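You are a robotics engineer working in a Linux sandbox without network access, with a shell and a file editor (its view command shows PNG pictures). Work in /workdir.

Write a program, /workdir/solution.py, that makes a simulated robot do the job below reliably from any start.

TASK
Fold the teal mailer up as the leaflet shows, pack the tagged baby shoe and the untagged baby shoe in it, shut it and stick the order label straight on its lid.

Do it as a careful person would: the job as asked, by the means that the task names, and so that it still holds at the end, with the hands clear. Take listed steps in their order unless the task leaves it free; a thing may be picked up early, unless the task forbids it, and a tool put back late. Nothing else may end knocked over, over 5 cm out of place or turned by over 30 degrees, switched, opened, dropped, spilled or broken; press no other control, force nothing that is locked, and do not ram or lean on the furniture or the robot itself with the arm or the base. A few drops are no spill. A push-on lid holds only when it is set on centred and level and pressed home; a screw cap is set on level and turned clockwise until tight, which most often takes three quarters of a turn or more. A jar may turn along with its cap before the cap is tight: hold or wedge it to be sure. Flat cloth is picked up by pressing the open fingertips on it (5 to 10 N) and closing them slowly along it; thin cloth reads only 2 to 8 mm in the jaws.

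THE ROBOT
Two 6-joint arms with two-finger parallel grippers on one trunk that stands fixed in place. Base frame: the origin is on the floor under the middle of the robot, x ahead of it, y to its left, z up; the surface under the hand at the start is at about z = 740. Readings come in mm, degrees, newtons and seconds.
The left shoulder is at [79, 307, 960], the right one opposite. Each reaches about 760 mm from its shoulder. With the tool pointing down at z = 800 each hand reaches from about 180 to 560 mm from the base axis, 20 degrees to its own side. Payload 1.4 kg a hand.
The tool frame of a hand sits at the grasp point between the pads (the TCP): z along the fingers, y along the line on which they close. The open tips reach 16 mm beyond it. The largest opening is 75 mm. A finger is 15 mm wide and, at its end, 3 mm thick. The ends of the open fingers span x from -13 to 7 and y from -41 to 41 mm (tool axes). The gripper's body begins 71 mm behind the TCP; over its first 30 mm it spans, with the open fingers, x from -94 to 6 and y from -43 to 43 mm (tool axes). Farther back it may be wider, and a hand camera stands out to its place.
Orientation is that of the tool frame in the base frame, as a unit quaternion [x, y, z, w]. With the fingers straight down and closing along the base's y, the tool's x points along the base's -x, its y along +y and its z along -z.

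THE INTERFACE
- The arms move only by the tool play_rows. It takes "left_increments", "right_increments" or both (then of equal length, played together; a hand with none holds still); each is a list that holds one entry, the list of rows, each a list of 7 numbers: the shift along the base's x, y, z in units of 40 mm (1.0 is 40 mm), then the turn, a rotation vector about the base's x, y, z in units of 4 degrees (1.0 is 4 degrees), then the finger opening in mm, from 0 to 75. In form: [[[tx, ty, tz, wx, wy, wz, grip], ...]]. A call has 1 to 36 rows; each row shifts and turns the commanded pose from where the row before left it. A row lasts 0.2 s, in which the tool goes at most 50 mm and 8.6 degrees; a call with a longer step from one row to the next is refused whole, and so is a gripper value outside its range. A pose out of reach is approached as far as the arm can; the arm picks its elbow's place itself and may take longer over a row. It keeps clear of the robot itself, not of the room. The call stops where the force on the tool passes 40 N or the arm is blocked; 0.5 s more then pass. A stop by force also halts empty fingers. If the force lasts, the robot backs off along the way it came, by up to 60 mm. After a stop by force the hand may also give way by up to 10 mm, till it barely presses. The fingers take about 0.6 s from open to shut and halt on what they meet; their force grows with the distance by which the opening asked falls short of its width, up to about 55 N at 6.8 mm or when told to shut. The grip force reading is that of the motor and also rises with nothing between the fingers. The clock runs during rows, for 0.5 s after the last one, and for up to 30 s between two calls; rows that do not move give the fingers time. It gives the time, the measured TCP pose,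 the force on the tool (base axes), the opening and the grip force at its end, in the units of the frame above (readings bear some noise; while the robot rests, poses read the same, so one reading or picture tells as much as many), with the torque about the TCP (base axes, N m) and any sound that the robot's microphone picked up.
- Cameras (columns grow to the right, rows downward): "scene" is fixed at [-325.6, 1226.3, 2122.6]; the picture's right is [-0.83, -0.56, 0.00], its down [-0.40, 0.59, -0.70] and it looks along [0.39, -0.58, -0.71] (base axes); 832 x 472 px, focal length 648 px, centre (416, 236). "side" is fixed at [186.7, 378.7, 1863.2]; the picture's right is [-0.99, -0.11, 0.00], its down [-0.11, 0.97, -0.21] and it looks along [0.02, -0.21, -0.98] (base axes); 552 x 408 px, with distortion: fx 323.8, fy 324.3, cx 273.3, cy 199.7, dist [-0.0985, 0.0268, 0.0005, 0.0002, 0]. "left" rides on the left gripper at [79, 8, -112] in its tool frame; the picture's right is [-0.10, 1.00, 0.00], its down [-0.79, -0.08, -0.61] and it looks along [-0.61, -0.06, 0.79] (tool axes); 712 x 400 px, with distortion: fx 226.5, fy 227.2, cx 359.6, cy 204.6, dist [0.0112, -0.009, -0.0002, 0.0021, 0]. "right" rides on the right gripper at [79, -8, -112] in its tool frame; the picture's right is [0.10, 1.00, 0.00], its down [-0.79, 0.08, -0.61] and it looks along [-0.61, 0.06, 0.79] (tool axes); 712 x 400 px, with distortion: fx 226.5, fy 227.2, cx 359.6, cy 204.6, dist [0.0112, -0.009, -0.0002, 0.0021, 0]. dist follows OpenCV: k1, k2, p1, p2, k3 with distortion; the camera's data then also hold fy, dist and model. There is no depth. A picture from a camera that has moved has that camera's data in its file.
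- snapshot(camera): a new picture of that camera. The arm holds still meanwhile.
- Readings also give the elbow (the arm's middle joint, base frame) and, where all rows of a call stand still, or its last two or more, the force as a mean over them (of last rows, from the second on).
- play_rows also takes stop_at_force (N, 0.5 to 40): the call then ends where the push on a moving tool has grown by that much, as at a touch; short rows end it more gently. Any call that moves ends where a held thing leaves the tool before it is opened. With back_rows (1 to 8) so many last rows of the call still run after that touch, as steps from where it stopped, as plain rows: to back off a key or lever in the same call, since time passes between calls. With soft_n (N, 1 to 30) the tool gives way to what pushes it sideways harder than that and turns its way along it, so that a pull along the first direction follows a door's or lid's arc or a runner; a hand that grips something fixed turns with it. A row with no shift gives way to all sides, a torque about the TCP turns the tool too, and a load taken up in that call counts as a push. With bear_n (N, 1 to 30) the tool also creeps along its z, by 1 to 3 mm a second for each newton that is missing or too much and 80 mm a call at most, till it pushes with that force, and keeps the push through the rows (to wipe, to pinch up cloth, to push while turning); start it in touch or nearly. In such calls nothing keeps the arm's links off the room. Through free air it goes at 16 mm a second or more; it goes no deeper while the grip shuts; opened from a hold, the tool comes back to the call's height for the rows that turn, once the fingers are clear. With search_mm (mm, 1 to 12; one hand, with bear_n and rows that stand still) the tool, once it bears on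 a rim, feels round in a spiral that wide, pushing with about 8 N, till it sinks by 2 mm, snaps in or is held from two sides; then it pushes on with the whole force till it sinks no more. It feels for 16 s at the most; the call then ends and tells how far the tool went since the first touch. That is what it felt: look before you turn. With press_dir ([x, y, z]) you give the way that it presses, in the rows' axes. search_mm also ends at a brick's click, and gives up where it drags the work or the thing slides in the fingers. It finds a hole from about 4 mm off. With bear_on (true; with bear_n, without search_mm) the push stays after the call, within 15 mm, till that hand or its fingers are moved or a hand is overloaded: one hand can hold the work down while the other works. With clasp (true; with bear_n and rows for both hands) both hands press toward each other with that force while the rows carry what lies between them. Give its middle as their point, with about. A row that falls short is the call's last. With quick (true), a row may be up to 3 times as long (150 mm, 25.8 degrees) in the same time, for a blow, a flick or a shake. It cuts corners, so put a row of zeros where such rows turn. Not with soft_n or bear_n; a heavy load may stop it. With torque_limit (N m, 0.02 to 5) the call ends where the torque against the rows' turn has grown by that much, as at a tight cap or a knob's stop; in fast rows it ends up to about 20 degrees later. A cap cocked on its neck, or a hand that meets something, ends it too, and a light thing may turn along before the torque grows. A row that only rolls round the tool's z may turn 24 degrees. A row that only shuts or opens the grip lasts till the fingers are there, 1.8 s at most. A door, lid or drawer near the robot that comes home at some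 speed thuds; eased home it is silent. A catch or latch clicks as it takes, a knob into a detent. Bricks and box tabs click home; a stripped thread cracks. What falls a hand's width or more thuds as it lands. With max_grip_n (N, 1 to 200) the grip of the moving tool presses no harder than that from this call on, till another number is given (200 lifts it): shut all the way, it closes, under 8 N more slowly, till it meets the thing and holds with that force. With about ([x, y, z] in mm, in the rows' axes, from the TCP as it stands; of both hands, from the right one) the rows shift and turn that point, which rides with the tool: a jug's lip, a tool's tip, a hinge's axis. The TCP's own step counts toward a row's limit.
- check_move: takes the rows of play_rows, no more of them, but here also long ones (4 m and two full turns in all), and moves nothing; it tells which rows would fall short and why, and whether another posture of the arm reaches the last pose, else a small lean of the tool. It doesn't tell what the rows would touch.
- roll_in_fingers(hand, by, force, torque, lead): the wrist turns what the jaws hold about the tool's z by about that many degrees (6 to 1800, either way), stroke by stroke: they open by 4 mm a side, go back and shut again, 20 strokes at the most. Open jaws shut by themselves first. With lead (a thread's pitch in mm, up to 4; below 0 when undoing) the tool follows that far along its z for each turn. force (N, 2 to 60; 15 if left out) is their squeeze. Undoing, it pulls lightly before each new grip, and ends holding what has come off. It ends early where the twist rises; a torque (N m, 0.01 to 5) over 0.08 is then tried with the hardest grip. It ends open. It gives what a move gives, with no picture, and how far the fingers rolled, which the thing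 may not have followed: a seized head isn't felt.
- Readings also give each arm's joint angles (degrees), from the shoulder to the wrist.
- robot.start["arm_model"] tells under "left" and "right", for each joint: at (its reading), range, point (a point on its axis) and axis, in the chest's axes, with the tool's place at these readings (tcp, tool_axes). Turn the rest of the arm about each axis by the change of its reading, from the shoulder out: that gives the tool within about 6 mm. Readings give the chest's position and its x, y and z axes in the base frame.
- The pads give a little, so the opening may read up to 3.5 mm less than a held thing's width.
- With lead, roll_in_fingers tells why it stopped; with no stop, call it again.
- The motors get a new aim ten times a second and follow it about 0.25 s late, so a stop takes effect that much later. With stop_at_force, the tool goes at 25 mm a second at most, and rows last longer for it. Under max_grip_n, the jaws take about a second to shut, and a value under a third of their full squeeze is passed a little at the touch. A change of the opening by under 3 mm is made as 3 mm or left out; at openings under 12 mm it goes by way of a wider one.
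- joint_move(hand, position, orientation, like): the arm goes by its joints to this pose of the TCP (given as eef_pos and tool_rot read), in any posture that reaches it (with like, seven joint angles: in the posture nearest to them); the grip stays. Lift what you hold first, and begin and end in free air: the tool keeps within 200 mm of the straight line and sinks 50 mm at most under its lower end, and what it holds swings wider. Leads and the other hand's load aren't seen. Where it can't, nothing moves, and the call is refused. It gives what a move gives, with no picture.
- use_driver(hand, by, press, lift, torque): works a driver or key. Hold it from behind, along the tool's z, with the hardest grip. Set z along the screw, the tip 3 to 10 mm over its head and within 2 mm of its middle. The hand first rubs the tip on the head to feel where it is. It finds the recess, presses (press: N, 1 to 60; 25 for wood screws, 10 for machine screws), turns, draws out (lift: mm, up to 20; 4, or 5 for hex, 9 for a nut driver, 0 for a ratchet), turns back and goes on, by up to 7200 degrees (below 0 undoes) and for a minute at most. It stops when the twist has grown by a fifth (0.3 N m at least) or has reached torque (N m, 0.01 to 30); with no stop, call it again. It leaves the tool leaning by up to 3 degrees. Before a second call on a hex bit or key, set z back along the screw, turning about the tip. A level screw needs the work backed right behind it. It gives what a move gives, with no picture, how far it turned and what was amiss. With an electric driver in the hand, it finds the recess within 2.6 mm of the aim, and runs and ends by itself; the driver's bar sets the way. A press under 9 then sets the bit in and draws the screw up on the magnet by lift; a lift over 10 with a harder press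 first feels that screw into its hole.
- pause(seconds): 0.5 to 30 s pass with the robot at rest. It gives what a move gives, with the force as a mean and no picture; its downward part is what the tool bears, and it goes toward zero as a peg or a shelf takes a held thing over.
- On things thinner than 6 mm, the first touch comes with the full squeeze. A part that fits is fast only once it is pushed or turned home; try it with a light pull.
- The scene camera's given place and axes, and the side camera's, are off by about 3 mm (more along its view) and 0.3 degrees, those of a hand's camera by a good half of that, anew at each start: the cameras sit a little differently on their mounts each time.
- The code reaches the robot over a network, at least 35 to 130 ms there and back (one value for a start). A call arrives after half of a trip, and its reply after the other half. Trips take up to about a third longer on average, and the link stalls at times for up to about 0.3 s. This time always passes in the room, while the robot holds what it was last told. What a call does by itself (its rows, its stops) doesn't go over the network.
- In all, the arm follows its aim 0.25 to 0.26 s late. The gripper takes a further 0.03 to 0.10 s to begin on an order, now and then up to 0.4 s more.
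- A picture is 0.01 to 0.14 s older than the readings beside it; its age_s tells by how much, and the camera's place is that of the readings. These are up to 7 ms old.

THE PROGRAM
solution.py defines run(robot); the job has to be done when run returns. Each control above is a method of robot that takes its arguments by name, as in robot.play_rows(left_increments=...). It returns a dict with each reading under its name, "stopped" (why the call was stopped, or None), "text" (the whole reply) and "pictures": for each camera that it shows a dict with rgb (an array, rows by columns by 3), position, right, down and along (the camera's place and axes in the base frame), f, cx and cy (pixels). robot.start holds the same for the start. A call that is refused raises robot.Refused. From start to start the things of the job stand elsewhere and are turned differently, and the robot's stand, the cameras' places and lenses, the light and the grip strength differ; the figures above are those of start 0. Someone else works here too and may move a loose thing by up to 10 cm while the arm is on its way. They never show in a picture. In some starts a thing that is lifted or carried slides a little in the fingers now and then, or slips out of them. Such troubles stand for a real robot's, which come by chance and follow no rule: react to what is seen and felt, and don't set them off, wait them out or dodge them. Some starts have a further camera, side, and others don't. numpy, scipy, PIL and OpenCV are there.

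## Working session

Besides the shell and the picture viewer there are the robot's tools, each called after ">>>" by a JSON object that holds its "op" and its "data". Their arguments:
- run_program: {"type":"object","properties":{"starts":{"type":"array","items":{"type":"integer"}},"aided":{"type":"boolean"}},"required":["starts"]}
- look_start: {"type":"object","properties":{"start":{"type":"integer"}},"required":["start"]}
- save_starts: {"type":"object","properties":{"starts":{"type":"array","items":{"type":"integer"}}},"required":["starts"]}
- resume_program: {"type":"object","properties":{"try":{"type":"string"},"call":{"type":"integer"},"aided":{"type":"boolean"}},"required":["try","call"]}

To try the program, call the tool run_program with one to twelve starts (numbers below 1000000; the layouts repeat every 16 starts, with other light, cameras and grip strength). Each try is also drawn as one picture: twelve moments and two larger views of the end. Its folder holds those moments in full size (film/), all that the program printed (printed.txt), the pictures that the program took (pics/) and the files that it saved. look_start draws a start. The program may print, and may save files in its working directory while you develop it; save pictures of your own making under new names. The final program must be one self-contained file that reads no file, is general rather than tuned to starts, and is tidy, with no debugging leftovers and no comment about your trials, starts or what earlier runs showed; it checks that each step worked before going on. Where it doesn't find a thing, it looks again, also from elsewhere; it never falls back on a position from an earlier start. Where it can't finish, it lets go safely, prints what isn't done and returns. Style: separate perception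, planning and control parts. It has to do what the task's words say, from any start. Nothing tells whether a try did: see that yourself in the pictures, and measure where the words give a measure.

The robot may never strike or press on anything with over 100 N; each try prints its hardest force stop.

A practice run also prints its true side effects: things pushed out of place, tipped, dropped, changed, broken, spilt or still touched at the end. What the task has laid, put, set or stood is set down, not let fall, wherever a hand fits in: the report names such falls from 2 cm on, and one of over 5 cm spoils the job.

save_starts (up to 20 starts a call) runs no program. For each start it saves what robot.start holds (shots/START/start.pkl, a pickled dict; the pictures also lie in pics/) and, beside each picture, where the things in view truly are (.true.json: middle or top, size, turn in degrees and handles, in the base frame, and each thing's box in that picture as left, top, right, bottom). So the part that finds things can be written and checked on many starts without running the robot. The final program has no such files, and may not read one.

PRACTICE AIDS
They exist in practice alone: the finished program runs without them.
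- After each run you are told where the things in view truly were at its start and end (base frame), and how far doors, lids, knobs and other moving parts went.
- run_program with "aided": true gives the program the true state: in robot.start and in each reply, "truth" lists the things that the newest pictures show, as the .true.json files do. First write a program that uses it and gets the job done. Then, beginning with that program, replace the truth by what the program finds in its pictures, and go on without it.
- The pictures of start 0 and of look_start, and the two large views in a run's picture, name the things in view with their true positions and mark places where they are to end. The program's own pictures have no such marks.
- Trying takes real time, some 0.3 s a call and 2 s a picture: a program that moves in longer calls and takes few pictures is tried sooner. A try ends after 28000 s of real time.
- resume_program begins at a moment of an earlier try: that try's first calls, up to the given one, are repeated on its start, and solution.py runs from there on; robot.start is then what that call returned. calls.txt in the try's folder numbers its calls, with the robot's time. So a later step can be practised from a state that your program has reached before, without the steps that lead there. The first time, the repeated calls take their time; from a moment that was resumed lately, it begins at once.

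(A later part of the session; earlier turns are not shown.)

```bash
cd /workdir; sed -n 1,420p src/c_perception.py
```

```text
# =============================================================================
# Perception: pictures and colours
# =============================================================================

TEAL = np.array([75.0, 150.0, 157.0], np.float32)
_CORNERS = np.vstack([np.eye(3), -np.eye(3), unit(list(itertools.product((-1, 1), repeat=3)))])


class Picture:
    """A picture with its camera's lens and pose, and what is known of its pixels."""

    def __init__(self, camera, data, arms):
        self.camera, self.arms = camera, arms
        self.rgb = np.asarray(data["rgb"])
        self.height, self.width = self.rgb.shape[:2]
        self.focal = np.array([data["f"], data.get("fy", data["f"])], float)
        self.centre = np.array([data["cx"], data["cy"]], float)
        self.distortion = np.array(data.get("dist", np.zeros(5)), float)
        axes = np.array([data["right"], data["down"], data["along"]], float).T
        self.pose = pose(Rotation.from_matrix(axes).as_matrix(), data["position"])
        self.gain = np.ones(3, np.float32)
        self.hidden = np.zeros(self.rgb.shape[:2], bool)

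    def project(self, points, camera=None):
        """Pixels of points; those behind the camera or far off its axis come out far outside."""
        local = apply(invert(self.pose if camera is None else camera), points)
        depth = np.maximum(local[..., 2], 1e-3)
        x, y = local[..., 0] / depth, local[..., 1] / depth
        k1, k2, p1, p2, k3 = self.distortion
        r2 = np.minimum(x * x + y * y, 3.6)
        radial = 1 + r2 * (k1 + r2 * (k2 + r2 * k3))
        xc, yc = np.clip(x, -2, 2), np.clip(y, -2, 2)
        u = x * radial + 2 * p1 * xc * yc + p2 * (r2 + 2 * xc * xc)
        v = y * radial + p1 * (r2 + 2 * yc * yc) + 2 * p2 * xc * yc
        return np.clip(np.stack([u, v], -1) * self.focal + self.centre, -2e4, 2e4)

    def inside(self, pixels, border=4):
        return ((pixels >= border) & (pixels <= np.array([self.width, self.height]) - 1 - border)).all(-1)

    def shows(self, pixels):
        """Which pixels lie in the picture and off the robot's arms."""
        u, v = np.moveaxis(np.clip(pixels, 0, (self.width - 1, self.height - 1)).round().astype(int), -1, 0)
        return self.inside(pixels) & ~self.hidden[v, u]

    def silhouette(self, polygons, shrink=1):
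        """Mask of flat polygons in space, cut off just before the camera."""
        mask = np.zeros((self.height // shrink, self.width // shrink), np.uint8)
        points = np.vstack(polygons)
        cuts = np.cumsum([len(polygon) for polygon in polygons[:-1]], dtype=int)
        depths = np.split((points - self.pose[:3, 3]) @ self.pose[:3, 2] - 15, cuts)
        for polygon, pixels, depth in zip(polygons, np.split(self.project(points), cuts), depths):
            if depth.max() <= 0:
                continue
            if depth.min() < 0:
                after, beyond = np.roll(polygon, -1, axis=0), np.roll(depth, -1)
                crossing = polygon + (after - polygon) * (depth / (depth - beyond + 1e-9))[:, None]
                pixels = self.project(np.stack([polygon, crossing], 1)[np.c_[depth >= 0, depth * beyond < 0]])
            cv2.fillPoly(mask, [(((pixels + 0.5) / shrink - 0.5) * 8).round().astype(np.int32)], 1, shift=3)
        return mask

    def register(self, models):
        """Takes a hand camera's pose from its arm's model, and marks the pixels that the arms hide."""
        if self.camera in HANDS:
            self.pose = models[self.camera].camera(self.arms[self.camera][0])
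        mask = np.zeros(self.hidden.shape, np.uint8)
        for hand, (posture, opening) in self.arms.items():
            spheres = models[hand].spheres(posture[0], opening)
            parts = [*FINGERS, PALM, MOTOR]
            if hand != self.camera:
                parts += [STALK, WRIST_JOINTS, LOWER_LINK, UPPER_LINK]
            for part in parts:
                points = (spheres[part, None, :3] + (spheres[part, None, 3:] + 2) * _CORNERS).reshape(-1, 3)
                points = points[(points - self.pose[:3, 3]) @ self.pose[:3, 2] > 15]
                if len(points):
                    cv2.fillConvexPoly(mask, cv2.convexHull(self.project(points).astype(np.int32)), 1)
        self.hidden = mask > 0

    def colours(self):
        """Brightness, and how much redder and bluer than green each pixel is."""
        rgb = cv2.GaussianBlur(self.rgb.astype(np.float32), (0, 0), 0.6) * self.gain
        light = rgb.mean(2)
        return light, (rgb[..., 0] - rgb[..., 1]) / (light + 8), (rgb[..., 2] - rgb[..., 1]) / (light + 8)


def white_balance(picture):
    """Gains that give the mailer its known colour, or None if the picture shows too little of it."""
    rgb = picture.rgb.astype(np.float32)
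    teal = (np.minimum(rgb[..., 1], rgb[..., 2]) > 1.55 * rgb[..., 0]) & (rgb[..., 1] > 50)
    teal = cv2.erode(teal.astype(np.uint8), np.ones((7, 7), np.uint8)) > 0
    return TEAL / np.median(rgb[teal], axis=0) if teal.sum() > 300 else None


def ramp(values, none, full):
    return np.clip((values - none) / (full - none), 0, 1)


def is_teal(light, red, blue):
    return ramp(red, -0.2, -0.35)


def is_wood(light, red, blue):
    return ramp(blue, -0.09, -0.16) * ramp(blue, -0.6, -0.45) * ramp(red, -0.02, 0.04)


def is_white(light, red, blue):
    return ramp(light, 85, 125) * ramp(np.hypot(red, blue), 0.19, 0.12)


def is_pink(light, red, blue):
    return ramp(red, 0.08, 0.2) * ramp(blue, -0.08, 0.0) * ramp(light, 30, 50)


def mailer_evidence(*colours):
    return 1.3 * is_teal(*colours) - 0.7 * is_wood(*colours) - 0.3


def shoe_evidence(*colours):
    return 0.6 + 0.4 * is_pink(*colours) - 1.6 * np.maximum(is_wood(*colours), is_teal(*colours))


def feeder_evidence(light, red, blue):
    return is_white(light, red, blue) - ramp(light, 115, 90) * ramp(blue, -0.05, 0.05) * ramp(red, -0.3, -0.2)


def sample(image, pixels):
    """Bilinear values of an image on a two-dimensional array of pixels."""
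    pixels = pixels.astype(np.float32)
    if not pixels.size:
        return np.zeros(pixels.shape[:2] + image.shape[2:], image.dtype)
    return cv2.remap(image, pixels[..., 0], pixels[..., 1], cv2.INTER_LINEAR, borderMode=cv2.BORDER_REPLICATE)


# =============================================================================
# Perception: finding shapes on a plane
# =============================================================================

TABLE_AREA = (100.0, 900.0, -700.0, 800.0)


class Chart:
    """Evidence from several pictures, mapped on a part of a frame's xy plane; nought where nothing is seen."""

    def __init__(self, pictures, evidence, frame, area, cell):
        self.frame, self.cell, self.origin = frame, cell, np.array(area[::2], float)
        self.xy = np.stack(np.meshgrid(np.arange(*area[:2], cell), np.arange(*area[2:], cell)), -1)
        points = apply(frame, np.dstack([self.xy, 0 * self.xy[..., 0]]))
        total, weights = np.zeros((2, *self.xy.shape[:2]), np.float32)
        for picture in pictures:
            pixels = picture.project(points)
            sight = picture.pose[:3, 3] - points
            sharpness = picture.focal[0] * np.abs(sight @ frame[:3, 2]) / (sight**2).sum(-1)
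            weight = picture.shows(pixels) * sharpness
            total += weight * sample(evidence(*picture.colours()), pixels)
            weights += weight
        self.values, self.seen = total / (weights + 1e-3), weights > 0

    def match(self, parts, yaws, allowed=None):
        """Best place of a pattern of (polygon, weight) parts, later ones on top: its frame and its score up to 1."""
        reach = int(max(np.linalg.norm(polygon, axis=1).max() for polygon, _ in parts) / self.cell) + 1
        best = (-np.inf, None)
        for yaw in yaws:
            kernel = np.zeros((2 * reach + 1,) * 2, np.float32)
            for polygon, weight in parts:
                corners = polygon @ spin(Z * yaw)[:2, :2].T / self.cell + reach
                cv2.fillPoly(kernel, [(corners * 8).round().astype(np.int32)], weight, shift=3)
            scores = cv2.filter2D(self.values, -1, kernel / np.abs(kernel).sum(), borderType=cv2.BORDER_CONSTANT)
            if allowed is not None:
                scores[~allowed] = -1
            at = np.unravel_index(scores.argmax(), scores.shape)
            if scores[at] > best[0]:
                best = (scores[at], self.frame @ shift(*self.xy[at]) @ turn(Z, yaw))
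        return best[1], best[0]

    def within(self, polygon):
        mask = np.zeros(self.values.shape, np.uint8)
        cv2.fillPoly(mask, [((polygon - self.origin) / self.cell).round().astype(np.int32)], 1)
        return mask > 0


def find_blank(pictures):
    chart = Chart(pictures, mailer_evidence, planar(0, 0, 0), TABLE_AREA, 8.0)
    frame, score = chart.match([(BLANK_OUTLINE, 1)], range(0, 360, 5))
    return frame if score > 0.3 else None


def find_table(pictures):
    """The table's outline, and how far ahead the leaflet's foot stands."""
    wood, white = (Chart(pictures, kind, planar(0, 0, 0), TABLE_AREA, 4.0) for kind in (is_wood, is_white))
    bare = cv2.morphologyEx((wood.values > 0.5).astype(np.uint8), cv2.MORPH_OPEN, np.ones((7, 7), np.uint8))
    contours = sorted(cv2.findContours(bare, cv2.RETR_EXTERNAL, cv2.CHAIN_APPROX_SIMPLE)[0], key=cv2.contourArea)
    if not contours:
        raise Failed("the table is not in sight")
    large = [c for c in contours if cv2.contourArea(c) > 0.15 * cv2.contourArea(contours[-1])]
    outline = (cv2.convexHull(np.vstack(large))[:, 0] * wood.cell + wood.origin).astype(np.float32)
    board = cv2.erode((white.values > 0.5).astype(np.uint8), np.ones((25, 3), np.uint8)) > 0
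    board &= white.within(outline) & (white.xy[..., 0] > outline[:, 0].min() + 380)
    return outline, (white.xy[board][:, 0].min() if board.any() else outline[:, 0].max()) - 10.0


SHOE_PATTERN = [(rectangle(-68, 68, -33, 33), -0.6), (rectangle(-52, 52, -19, 19), 1)]


def find_shoes(pictures, outline, count, cell=4.0, area=TABLE_AREA):
    """Frames of up to so many shoes within an outline, x along each."""
    plane = shift(z=TABLE_Z + SHOE_HEIGHT / 2)
    chart, pink = (Chart(pictures, kind, plane, area, cell) for kind in (shoe_evidence, is_pink))
    allowed = chart.within(outline) & (cv2.blur(pink.values, (int(70 / cell),) * 2) > 0.025)
    shoes = []
    while len(shoes) < count and allowed.any():
        frame, score = chart.match(SHOE_PATTERN, np.arange(0, 180, 1.5 * cell), allowed)
        if score < 0.3:
            break
        shoes.append(shift(z=-SHOE_HEIGHT / 2) @ frame)
        allowed &= ~chart.within(apply(frame, raised(rectangle(-90, 90, -34, 34)))[:, :2])
    return shoes


def find_shoe_near(picture, expected, others):
    """The shoe nearest to its expected frame, other known shoes aside, headed like that frame; or None."""
    area = np.repeat(expected[:2, 3], 2) + (-190, 190, -190, 190)
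    shoes = [shoe for shoe in find_shoes([picture], rectangle(*area), 2, 2.5, area)
             if all(gap(shoe, other)[0] > min(35, gap(shoe, expected)[0]) for other in others)]
    if not shoes:
        return None
    shoe = min(shoes, key=lambda shoe: gap(shoe, expected)[0])
    return shoe @ turn(Z, 180 * (gap(shoe, expected)[1] > 90))


def shoe_lies_at(picture, spot):
    chart = Chart([picture], shoe_evidence, spot @ shift(z=SHOE_HEIGHT * 0.7), (-50, 50, -16, 16), 2.0)
    return (chart.values > 0).sum() > 0.35 * chart.seen.sum()


LABEL_SHAPE = rectangle(-LABEL_WIDTH / 2, LABEL_WIDTH / 2, -LABEL_LENGTH / 2, LABEL_LENGTH / 2)
GLARE = 0.4  # So much larger (mm) white paper looks on each side.
LABEL_PATTERN = [(LABEL_SHAPE + 4 * np.sign(LABEL_SHAPE), -1), (LABEL_SHAPE, 1),
                 (LABEL_SHAPE - 4 * np.sign(LABEL_SHAPE), 0)]


def find_feeder(pictures, outline):
    """Frame of the label that the feeder offers to the robot, or None."""
    chart = Chart(pictures, feeder_evidence, shift(z=TABLE_Z + FEEDER_HEIGHT), TABLE_AREA, 4.0)
    chart.values[~chart.within(outline) & (chart.values < 0)] = 0
    frame, score = chart.match([(FEEDER_TOP, -1), (LABEL_SHAPE, 2)], range(-165, -14, 3), chart.within(outline))
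    if score <= 0.45:
        return None
    nearest = sorted(pictures, key=lambda picture: gap(picture.pose, frame)[0])
    fits = (find_label(picture, frame) for picture in nearest if picture.shows(picture.project(frame[:3, 3])))
    return next((fit for fit in fits if fit is not None), frame)


# =============================================================================
# Perception: fitting outlines
# =============================================================================

def outline_samples(polygon, spacing=4.0):
    """Points along a counter-clockwise polygon, with their outward normals."""
    points, normals = [], []
    for a, b in zip(polygon, np.roll(polygon, -1, axis=0)):
        length = np.linalg.norm(b - a)
        if length >= 6:
            along = (b - a) / length
            for distance in np.linspace(2.5, length - 2.5, max(1, int(length / spacing))):
                points.append([*(a + along * distance), 0])
                normals.append([along[1], -along[0], 0])
    return np.array(points), np.array(normals)


def edge_normals(picture, camera, points, normals, tangents):
    """Pixels of edge points, and the unit image normals that point out of the shape."""
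    pixels = picture.project(points, camera)
    along = picture.project(points + tangents, camera) - pixels
    across = np.c_[along[:, 1], -along[:, 0]] / (np.linalg.norm(along, axis=1, keepdims=True) + 1e-9)
    outward = ((picture.project(points + normals, camera) - pixels) * across).sum(1)
    return pixels, across * np.sign(outward)[:, None]


def tealness(picture):
    light, red, blue = picture.colours()
    return (blue / 2 - red) * (light + 8)


def profiles(image, pixels, normals, span):
    """Values along the normals, half a pixel apart, to three pixels beyond the span."""
    offsets = np.arange(-span - 3, span + 3.01, 0.5)
    points = pixels[:, None] + normals[:, None] * offsets[None, :, None]
    return sample(image, points) if len(points) else np.zeros((0, len(offsets)))


def strongest(change, pixels, normals, least):
    """Pixels where a change along the normals peaks, and whether it is large enough."""
    best = np.clip(change.argmax(1), 1, change.shape[1] - 2)
    before, peak, after = (change[np.arange(len(best)), best + k] for k in (-1, 0, 1))
    fraction = np.clip(0.5 * (before - after) / (before - 2 * peak + after - 1e-6), -1, 1)
    offset = 0.5 * (best + fraction - (change.shape[1] - 1) / 2)
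    return pixels + normals * offset[:, None], (peak > least) & (before > 0) & (after > 0)


def find_edges(image, pixels, normals, span, contrast=8.0):
    """Searches along the normals for a fall from clearly positive to clearly negative values."""
    values = profiles(image, pixels, normals, span)
    fall = (values[:, 4:-8] - values[:, 8:-4]) * ((values[:, :-12] > contrast) & (values[:, 12:] < -contrast))
    return strongest(fall, pixels, normals, 0.7 * contrast)


def find_steps(shade, pixels, normals, span):
    """Searches along the normals for a step in shade, up or down."""
    values = profiles(shade, pixels, normals, span)
    return strongest(np.abs(values[:, 4:-8] - values[:, 8:-4]), pixels, normals, 0.12)


def robust_steps(residuals, start, scale, damping, rounds=4):
    """Gauss-Newton with Cauchy weights and a pull toward nought; gives the solution and its residuals."""
    x = np.array(start, float)
    for _ in range(rounds):
        r = residuals(x)
        jacobian = np.array([(residuals(x + 1e-3 * e) - r) / 1e-3 for e in np.eye(len(x))]).T
        weight = 1 / (1 + (r / scale) ** 2)
        x = x - np.linalg.solve(jacobian.T @ (jacobian * weight[:, None]) + np.diag(damping),
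                                jacobian.T @ (weight * r) + damping * x)
    return x, residuals(x)


def fit_blank(picture, blank, spans=(25, 16, 10, 6, 4, 3, 3)):
    """Pose of the camera over the flat blank and the outline points that it sees, or None."""
    image, camera = tealness(picture), invert(blank) @ picture.pose
    points, normals = outline_samples(BLANK_OUTLINE)
    tangents = np.cross(Z, normals)
    for span in spans:
        points[:, 2] = np.where(((camera[:3, 3] - points) * normals).sum(1) > 0, CARD / 2, CARD)
        pixels, across = edge_normals(picture, camera, points, normals, tangents)
        edges, found = find_edges(image, pixels, across, span)
        found &= picture.shows(edges)
        if found.sum() < 40:
            return None

        def moved(x):
            return pose(spin(x[:3]) @ camera[:3, :3], camera[:3, 3] + x[3:])

        step, errors = robust_steps(
            lambda x: ((picture.project(points[found], moved(x)) - edges[found]) * across[found]).sum(1),
            np.zeros(6), span / 5, np.array([0.03] * 3 + [0.003] * 3))
        camera = moved(step)
    good = np.abs(errors) < 1.0
    return (camera, points[found][good]) if good.sum() >= 60 and good.mean() > 0.75 else None


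def view_of_blank(picture, blank):
    """The same, found afresh in the picture if the blank is not where it is expected."""
    view = fit_blank(picture, blank)
    if view is None:
        blank = find_blank([picture])
        view = None if blank is None else fit_blank(picture, blank)
    return view


def find_label(picture, guess, reach=20.0):
    """Frame of the label near a guess and parallel to it, or None; its apparent size tells its height."""
    area = np.array([-1, 1, -1, 1]) * (reach + 60)
    chart = Chart([picture], lambda *colours: 2 * is_white(*colours) - 1, guess, area, 1.0)
    rough = chart.match(LABEL_PATTERN, range(-24, 25, 2), np.abs(chart.xy).max(-1) <= reach)[0]
    points, normals = outline_samples(LABEL_SHAPE + GLARE * np.sign(LABEL_SHAPE), 3.0)
    white = cv2.GaussianBlur(picture.rgb.min(2).astype(np.float32), (0, 0), 0.6)
    image = 100 * white / (np.percentile(sample(white, picture.project(apply(rough, 0.8 * points))[None]), 75) + 1) - 72

    def moved(x):
        return rough @ shift(*x[:3]) @ turn(Z, x[3])

    x = np.zeros(4)
    for span in (6, 4, 3, 3):
        pixels, across = edge_normals(picture, invert(moved(x)) @ picture.pose, points, normals, np.cross(Z, normals))
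        edges, found = find_edges(image, pixels, across, span)
        found &= picture.shows(edges)
        x, errors = robust_steps(
            lambda x: ((picture.project(apply(moved(x), points[found])) - edges[found]) * across[found]).sum(1),
            x, span / 5, np.array([0.01, 0.01, 0.05, 0.01]))
    agreeing = (np.abs(errors) < 1.0).sum()
    return moved(x) if agreeing >= max(25, 0.5 * picture.shows(pixels).sum()) else None


FINGERTIPS = np.array([[5.5, -39.7, 16.0], [5.5, 39.7, 16.0]])


def fingertip_pixels(picture, mount):
    """Pixels of the two open fingertips in a hand camera's picture."""
    image = picture.rgb.max(2).astype(np.float32)
    tips = []
    for u, v in np.round(picture.project(FINGERTIPS, mount)).astype(int):
        patch = cv2.resize(image[v - 14:v + 22, u - 18:u + 18], None, fx=4, fy=4, interpolation=cv2.INTER_CUBIC)
        level = (np.percentile(patch[-40:], 15) + np.median(patch[:24])) / 2
        labels = cv2.connectedComponents((patch < level).astype(np.uint8))[1]
        rows, columns = np.nonzero(labels == np.bincount(labels[-8:].ravel(), minlength=2)[1:].argmax() + 1)
        near = (rows >= rows.min(initial=999) + 6) & (rows < rows.min(initial=999) + 22)
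        if len(rows) < 100 or not near.any():
            return None
        tips.append([u - 18.5 + (columns[near].mean() + 0.5) / 4, v - 14.5 + rows.min() / 4])
    return np.array(tips)


def calibrate_fingers(model, pictures):
    """Finds where the camera sits relative to the fingertips."""
    tips = [found for found in (fingertip_pixels(p, model.mount) for p in pictures) if found is not None]
    if tips:
        model.finger_shift = least_squares(
            lambda x: np.r_[(pictures[0].project(FINGERTIPS, shift(*x) @ model.mount)
                             - np.median(tips, axis=0)).ravel() / 0.3, x / 2.5], np.zeros(3)).x


def calibrate_arms(models, sessions):
    """Fits both arm models to sessions, each a guess of the blank's frame and views (picture, camera, points).

    Gives the frame in the last session and the mean error of its worst view, in pixels."""
    seen = [(index, picture, points[::len(points) // 16], picture.project(points[::len(points) // 16], camera))
            for index, (_, views) in enumerate(sessions) for picture, camera, points in views]
    size = 2 * len(ArmModel.PRIOR)

    def frames(x):
        return [blank @ shift(*change[:2]) @ turn(Z, change[2])
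```

```bash
cd /workdir; sed -n 420,630p src/c_perception.py; cat src/b_mailer.py
```

```text
        return [blank @ shift(*change[:2]) @ turn(Z, change[2])
                for (blank, _), change in zip(sessions, x[size:].reshape(-1, 3))]

    def errors(x):
        for hand, change in zip(HANDS, x[:size].reshape(2, -1)):
            models[hand].adopt(ArmModel.PRIOR + change)
        blanks = frames(x)
        return [picture.project(apply(blanks[index], points),
                                models[picture.camera].camera(picture.arms[picture.camera][0])) - pixels
                for index, picture, points, pixels in seen]

    damping = 4 / np.r_[ArmModel.SPREAD, ArmModel.SPREAD, np.tile((30, 30, 4), len(sessions))] ** 2
    x = np.zeros(len(damping))
    for scale in (100.0, 8.0, 2.0):
        x = robust_steps(lambda x: np.concatenate(errors(x), axis=None), x, scale, damping, rounds=2)[0]
    misfits = [np.linalg.norm(error, axis=1).mean() for error in errors(x)]
    return frames(x)[-1], max(misfits[-len(sessions[-1][1]):])


# =============================================================================
# Perception: following the mailer as it is folded
# =============================================================================

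def _panel_map():
    """The flat blank in cells of one millimetre, each with its panel's number."""
    cells = np.full((2 * MAP_REACH, 2 * MAP_REACH), 255, np.uint8)
    for index, panel in enumerate(PANELS.values()):
        cv2.fillPoly(cells, [((panel[3] + MAP_REACH) * 8).round().astype(np.int32)], index, shift=3)
    return cells


def panel_at(points):
    u, v = np.moveaxis(np.clip(points[..., :2] + MAP_REACH + 0.5, 0, 2 * MAP_REACH - 1).astype(int), -1, 0)
    return PANEL_MAP[v, u]


MAP_REACH = 300
PANEL_MAP = _panel_map()
_RIMS = [outline_samples(panel[3], 6.0) for panel in PANELS.values()]
RIM_PANEL = np.concatenate([np.full(len(points), index) for index, (points, _) in enumerate(_RIMS)])
RIM_POINTS, RIM_NORMALS = (np.vstack(part) for part in zip(*_RIMS))
RIM_NEIGHBOUR = panel_at(RIM_POINTS + 3 * RIM_NORMALS)


def in_plain_sight(frames, eye, points):
    """Which points no panel hides from an eye."""
    local = (np.vstack([eye, points]) - frames[:, None, :3, 3]) @ frames[:, :3, :3] - CARD / 2 * Z
    eyes, local = local[:, :1], local[:, 1:]
    behind = (eyes[..., 2] * local[..., 2] < 0) & (np.abs(local[..., 2]) > 1.5)
    crossing = eyes + (local - eyes) * (eyes[..., 2:] / (eyes[..., 2:] - local[..., 2:] + 1e-9))
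    return ~(behind & (panel_at(crossing) == np.arange(len(frames))[:, None])).any(0)


class MailerView:
    """One picture, prepared for comparing it with models of the mailer."""

    SHRINK, DIRECTIONS, EDGE_WORTH = 3, 6, 5.0

    def __init__(self, picture):
        self.picture = picture
        colours = picture.colours()
        teal = is_teal(*colours).astype(np.float32)
        self.tealness = tealness(picture)
        self.shade = np.log(colours[0] + 8)
        self.area = self.shrunk(mailer_evidence(*colours) * ~picture.hidden) * self.SHRINK**2
        self.teal = self.shrunk(teal * ~picture.hidden) * self.SHRINK**2
        self.patches = cv2.connectedComponents((self.teal > 0).astype(np.uint8))[1]
        features = cv2.GaussianBlur(np.dstack([self.shade * 16, teal * 6]), (0, 0), 1.2)
        du, dv = (cv2.Sobel(features, cv2.CV_32F, *order, scale=1 / 8) for order in ((1, 0), (0, 1)))
        near_teal = cv2.dilate(teal, np.ones((5, 5), np.uint8))
        self.edges = []
        for angle in np.arange(self.DIRECTIONS) * 180 / self.DIRECTIONS:
            across, along = (np.abs(du * cosd(a) + dv * sind(a)).max(2) for a in (angle, angle + 90))
            strength = cv2.dilate(ramp(across - along, 0.1, 0.7) * near_teal, np.ones((5, 5), np.uint8))
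            self.edges.append(cv2.blur(strength, (5, 5)))
        self.edges = np.array(self.edges)

    def shrunk(self, image):
        rows, columns = (size // self.SHRINK for size in image.shape)
        return cv2.resize(image[:rows * self.SHRINK, :columns * self.SHRINK].astype(np.float32), (columns, rows),
                          interpolation=cv2.INTER_AREA)

    def rims(self, frames):
        """The rim points that should show as edges: number, place on the panel, pixel, normal and scale."""
        eye = self.picture.pose[:3, 3]
        rotations, origins = frames[RIM_PANEL, :3, :3], frames[RIM_PANEL, :3, 3]
        local = RIM_POINTS + CARD * Z * (((eye - origins) * rotations[:, :, 2]).sum(1) > 0)[:, None]
        points, normals, tangents = (np.einsum("nij,nj->ni", rotations, v)
                                     for v in (local, RIM_NORMALS, np.cross(Z, RIM_NORMALS)))
        points += origins
        pixels, across = edge_normals(self.picture, None, points, normals, tangents)
        neighbours = frames[np.minimum(RIM_NEIGHBOUR, len(frames) - 1), :3, 2]
        smooth = (RIM_NEIGHBOUR < len(frames)) & ((neighbours * rotations[:, :, 2]).sum(1) > cosd(25))
        shown = np.flatnonzero(~smooth & self.picture.shows(pixels))
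        shown = shown[in_plain_sight(frames, eye, points[shown])]
        scale = np.linalg.norm(self.picture.project(points[shown] + tangents[shown]) - pixels[shown], axis=1)
        return shown, local[shown], pixels[shown], across[shown], scale

    def covered(self, polygons):
        """Teal that a model covers, less what it covers wrongly, in pixels."""
        return self.area[self.picture.silhouette(polygons, self.SHRINK) > 0].sum()

    def touched(self, polygons):
        """Size of the teal patches that a model touches; the leaflet's drawings are teal too."""
        patches = np.unique(self.patches[self.picture.silhouette(polygons, self.SHRINK) > 0])
        return self.teal[np.isin(self.patches, patches)].sum()

    def edge_support(self, frames):
        _, _, pixels, across, scale = self.rims(frames)
        direction = np.round(np.arctan2(across[:, 1], across[:, 0]) / np.pi * self.DIRECTIONS).astype(int)
        u, v = pixels.round().astype(int).T
        return self.EDGE_WORTH * 6.0 * np.minimum(scale, 2.5) @ (self.edges[direction % self.DIRECTIONS, v, u] - 0.35)

    def match_edges(self, mailer, span):
        """Rim points that have an edge near them: panel, place on it, the edge's pixel and its normal."""
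        shown, local, pixels, across, _ = self.rims(mailer.frames())
        inner = sample(self.picture.silhouette(mailer.polygons()), (pixels + 3.5 * across)[None])[0] > 0
        edges, found = find_edges(self.tealness, pixels, across, span)
        steps, stepped = find_steps(self.shade, pixels, across, span)
        edges = np.where(inner[:, None], steps, edges)
        found = np.where(inner, stepped, found) & self.picture.shows(edges)
        return RIM_PANEL[shown[found]], local[found], edges[found], across[found]


class MailerTracker:
    """Fits the mailer's model to pictures: first by search, then by least squares on its edges."""

    def __init__(self, pictures):
        self.views = [MailerView(picture) for picture in pictures]
        self.teal = sum(float(view.teal.sum()) for view in self.views) + 1.0

    def overlap(self, mailer):
        polygons = mailer.polygons()
        return sum(view.covered(polygons) for view in self.views) / self.teal

    def score(self, mailer):
        frames = mailer.frames()
        return self.overlap(mailer) + sum(view.edge_support(frames) for view in self.views) / self.teal

    def search_place(self, mailer, step, score):
        best = score(mailer)
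        while step >= 2:
            moves = [m for s in (step, -step) for m in (shift(x=s), shift(y=s), turn(Z, s / 2.5))]
            trials = [mailer.moved_to(mailer.frame @ move) for move in moves]
            scores = [score(trial) for trial in trials]
            if max(scores) > best:
                best, mailer = max(scores), trials[int(np.argmax(scores))]
            else:
                step /= 2
        return mailer

    def search_fold(self, mailer, name, low, high, expected):
        angles = np.r_[np.arange(low, high + 0.1, 3.0), expected]
        scores = [self.score(mailer.with_folds({name: angle})) - 4e-3 * min(1.0, abs(angle - expected) / 30)
                  for angle in angles]
        return mailer.with_folds({name: angles[np.argmax(scores)]})

    def refine(self, mailer, spreads):
        """Also gives how many rim points agree with the fit."""
        damping = 3.0 / np.array([4.0, 4.0, 2.0, *spreads.values()]) ** 2

        def model(x):
            folds = {name: mailer.folds[name] + change for name, change in zip(spreads, x[3:])}
            return Mailer(mailer.frame @ shift(*x[:2]) @ turn(Z, x[2]), mailer.folds | folds)

        def residuals(x):
            frames = model(x).frames()
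            return np.concatenate([
                ((view.picture.project(np.einsum("nij,nj->ni", frames[panel, :3, :3], local) + frames[panel, :3, 3])
                  - edges) * across).sum(1) for view, (panel, local, edges, across) in zip(self.views, seen)])

        x = np.zeros(len(damping))
        for span in (8, 5, 4):
            seen = [view.match_edges(model(x), span) for view in self.views]
            x, errors = robust_steps(residuals, x, span / 4, damping, rounds=2)
        return model(x), int((np.abs(errors) < 1.5).sum())

    def search(self, mailer, doubtful, expected):
        for _ in range(2):
            for name, (low, high) in doubtful.items():
                mailer = self.search_fold(mailer, name, low, high, expected[name])
            mailer = self.search_place(mailer, 4.0, self.score)
        return mailer

    def fit(self, mailer, doubtful):
        """The mailer as the pictures show it; doubtful gives the range of each fold that may be far off."""
        starts = [mailer, self.search_place(mailer, 8.0, self.overlap)]
        distance, angle = gap(starts[0].frame, starts[1].frame)
        found = [self.search(start, doubtful, mailer.folds) for start in starts[:1 + (distance + 2 * angle > 5)]]
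        best = max(found, key=lambda trial: self.score(trial) - 3e-4 * gap(trial.frame, mailer.frame)[0])
        spreads = {name: 4.0 if name in doubtful else 1.5 for name, angle in best.folds.items()
                   if name in doubtful or abs(angle) > 3}
        return self.refine(best, spreads)

    def explains(self, mailer, agreeing):
        touched = sum(view.touched(mailer.polygons()) for view in self.views)
        return agreeing >= 25 and self.overlap(mailer) > 0.7 * max(touched / self.teal, 0.4)

    def find_again(self, mailer):
        """Looks for a mailer that has been moved."""
        trials = [mailer.moved_to(shift(x, y) @ mailer.frame @ turn(Z, yaw))
                  for x, y, yaw in itertools.product(range(-120, 121, 40), range(-120, 121, 40), (-20, 0, 20))]
        trials.sort(key=self.overlap, reverse=True)
        return max((self.search_place(trial, 16.0, self.overlap) for trial in trials[:3]), key=self.score)


# =============================================================================
# The things
# =============================================================================

# The mailer's frame lies at the middle of its base, x to its right, y toward the lid.
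CARD = 1.7
WALL_Y, WALL_H = 62.0, 58.1
SIDE_X, TOP_X, INNER_X, INNER_END = 85.9, 143.9, 148.6, 205.5
EAR_X, EAR_END = 83.3, 140.8
LID_Y, TUCK_Y, TUCK_END = 120.1, 241.8, 294.8
WING_X, WING_END = 77.4, 127.5
BOX_HEIGHT = 61.0

_FRONT = [(0, -108.8), (4.5, -109.7), (8.2, -112.2), (10.6, -115.8), (11.5, -120.1), (EAR_X, -120.1)]
_EAR = [(EAR_X, 118.9), (117, 116.4), (EAR_END, 103.1), (EAR_END, 64.0)]
_INNER = [(INNER_X, -59.7), (INNER_END, -56.9), (INNER_END, 56.9), (INNER_X, 59.7)]
_WING = [(80, 121.5), (95.6, 129.5), (107.6, 141.3), (118.9, 158.1), (WING_END, 175.3), (WING_END, 220),
         (WING_X, 237.8)]
_TUCK = [(73.4, TUCK_Y), (73.4, 273), (71, 283), (64.4, 290.9), (53, TUCK_END), (0, TUCK_END)]


def mirrored(half):
    """A symmetric outline from its right half, counter-clockwise."""
    half = np.array(half, float)
    return np.vstack([half, (half * (-1, 1))[::-1][half[::-1, 0] > 0]])


BLANK_OUTLINE = mirrored(_FRONT + [(x, -y) for x, y in _EAR] + [(TOP_X, -WALL_Y)] + _INNER + [(TOP_X, WALL_Y)]
                         + _EAR[::-1] + _WING + _TUCK)


def _panels():
    """Name -> (parent, a point on the crease, the way the flat panel runs from it, corners)."""
    panels = {
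        "base": (None, (0, 0), (0, 0), mirrored([(SIDE_X, -WALL_Y), (SIDE_X, WALL_Y)])),
        "front": ("base", (0, -WALL_Y), (0, -1), mirrored(_FRONT + [(EAR_X, -WALL_Y)])),
        "back": ("base", (0, WALL_Y), (0, 1), mirrored([(EAR_X, WALL_Y), (EAR_X, LID_Y)])),
        "lid": ("back", (0, LID_Y), (0, 1), mirrored([(WING_X, LID_Y), (WING_X, TUCK_Y)])),
        "tuck": ("lid", (0, TUCK_Y), (0, 1), mirrored(_TUCK))}
    ear = np.array(_EAR + [(EAR_X, 64.0)])
    halves = {
        "front ear": ("front", EAR_X, (ear * (1, -1))),
        "back ear": ("back", EAR_X, ear[::-1]),
        "outer": ("base", SIDE_X, [(SIDE_X, -WALL_Y), (TOP_X, -WALL_Y), (TOP_X, WALL_Y), (SIDE_X, WALL_Y)]),
        "top": ("outer", TOP_X, [(TOP_X, -60.0), (INNER_X, -59.7), (INNER_X, 59.7), (TOP_X, 60.0)]),
        "inner": ("top", INNER_X, _INNER),
        "wing": ("lid", WING_X, [(WING_X, 121.5)] + _WING)}
    for hand in HANDS:
        sign = -SIDE[hand]
        for name, (parent, x, corners) in halves.items():
            parent = parent if parent in panels else f"{hand} {parent}"
            panels[f"{hand} {name}"] = (parent, (sign * x, 0), (sign, 0), (np.array(corners) * (sign, 1))[::sign])
    return panels


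PANELS = _panels()
PANEL_CORNERS = [raised(panel[3], CARD / 2) for panel in PANELS.values()]


class Mailer:
    """Where the mailer lies and how far each of its creases is folded."""

    def __init__(self, frame, folds=None):
        self.frame = frame
        self.folds = dict.fromkeys(PANELS, 0.0) | (folds or {})

    def with_folds(self, folds):
        return Mailer(self.frame, self.folds | folds)

    def frames(self):
        """For each panel the pose that takes its place in the flat blank to the room."""
        frames = {None: self.frame}
        for name, (parent, crease, run, _) in PANELS.items():
            frames[name] = frames[parent] @ turn((run[1], -run[0], 0), self.folds[name], (*crease, CARD / 2))
        return np.array([frames[name] for name in PANELS])

    def polygons(self):
        return [apply(frame, corners) for frame, corners in zip(self.frames(), PANEL_CORNERS)]

    def boxes(self):
        return [(frame, corners.min(0) - Z, corners.max(0) + Z) for frame, corners in zip(self.frames(), PANEL_CORNERS)]

    def moved_to(self, frame):
        return Mailer(frame, self.folds)


SHOE_LENGTH, SHOE_WIDTH, SHOE_HEIGHT = 111.0, 41.0, 41.0

# The label's frame lies at its middle, y along its long side, away from the end that overhangs the feeder.
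LABEL_WIDTH, LABEL_LENGTH, LABEL_ON_LID = 60.0, 85.0, (19.0, 0.0)
FEEDER_HEIGHT = 75.0
FEEDER_TOP = rectangle(-60, 60, -18, 100)
LEAFLET_LEAN = 25.0


def shoe_box(frame):
    half = np.array([SHOE_LENGTH, SHOE_WIDTH]) / 2
    return frame, (*-half, 0), (*half, SHOE_HEIGHT)


class Room:
    """What stands on the table, and where the table ends; until that is seen, anything may stand anywhere."""

    def __init__(self, outline=None, leaflet_foot=640.0, label=None, shoes=()):
        self.outline, self.leaflet_foot, self.label, self.shoes = outline, leaflet_foot, label, list(shoes)

    def support(self, point):
        """How far a point lies inside the table's edge."""
        return cv2.pointPolygonTest(self.outline, (float(point[0]), float(point[1])), True)

    def fixtures(self):
        leaflet = (shift(self.leaflet_foot, 0, TABLE_Z) @ turn(Y, LEAFLET_LEAN), (0, -900, -50), (300, 900, 380))
        if self.label is None:
            return [leaflet, (shift(z=TABLE_Z), (0, -2000, 0), (2000, 2000, FEEDER_HEIGHT + 20))]
        return [leaflet, (self.label, (*FEEDER_TOP[0], -FEEDER_HEIGHT), (*FEEDER_TOP[2], 0)),
                (self.label, (-LABEL_WIDTH / 2, -LABEL_LENGTH / 2, -2), (LABEL_WIDTH / 2, 0, 3))]

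    def shoe_boxes(self, without=None):
        return [shoe_box(frame) for frame in self.shoes if frame is not without]
```

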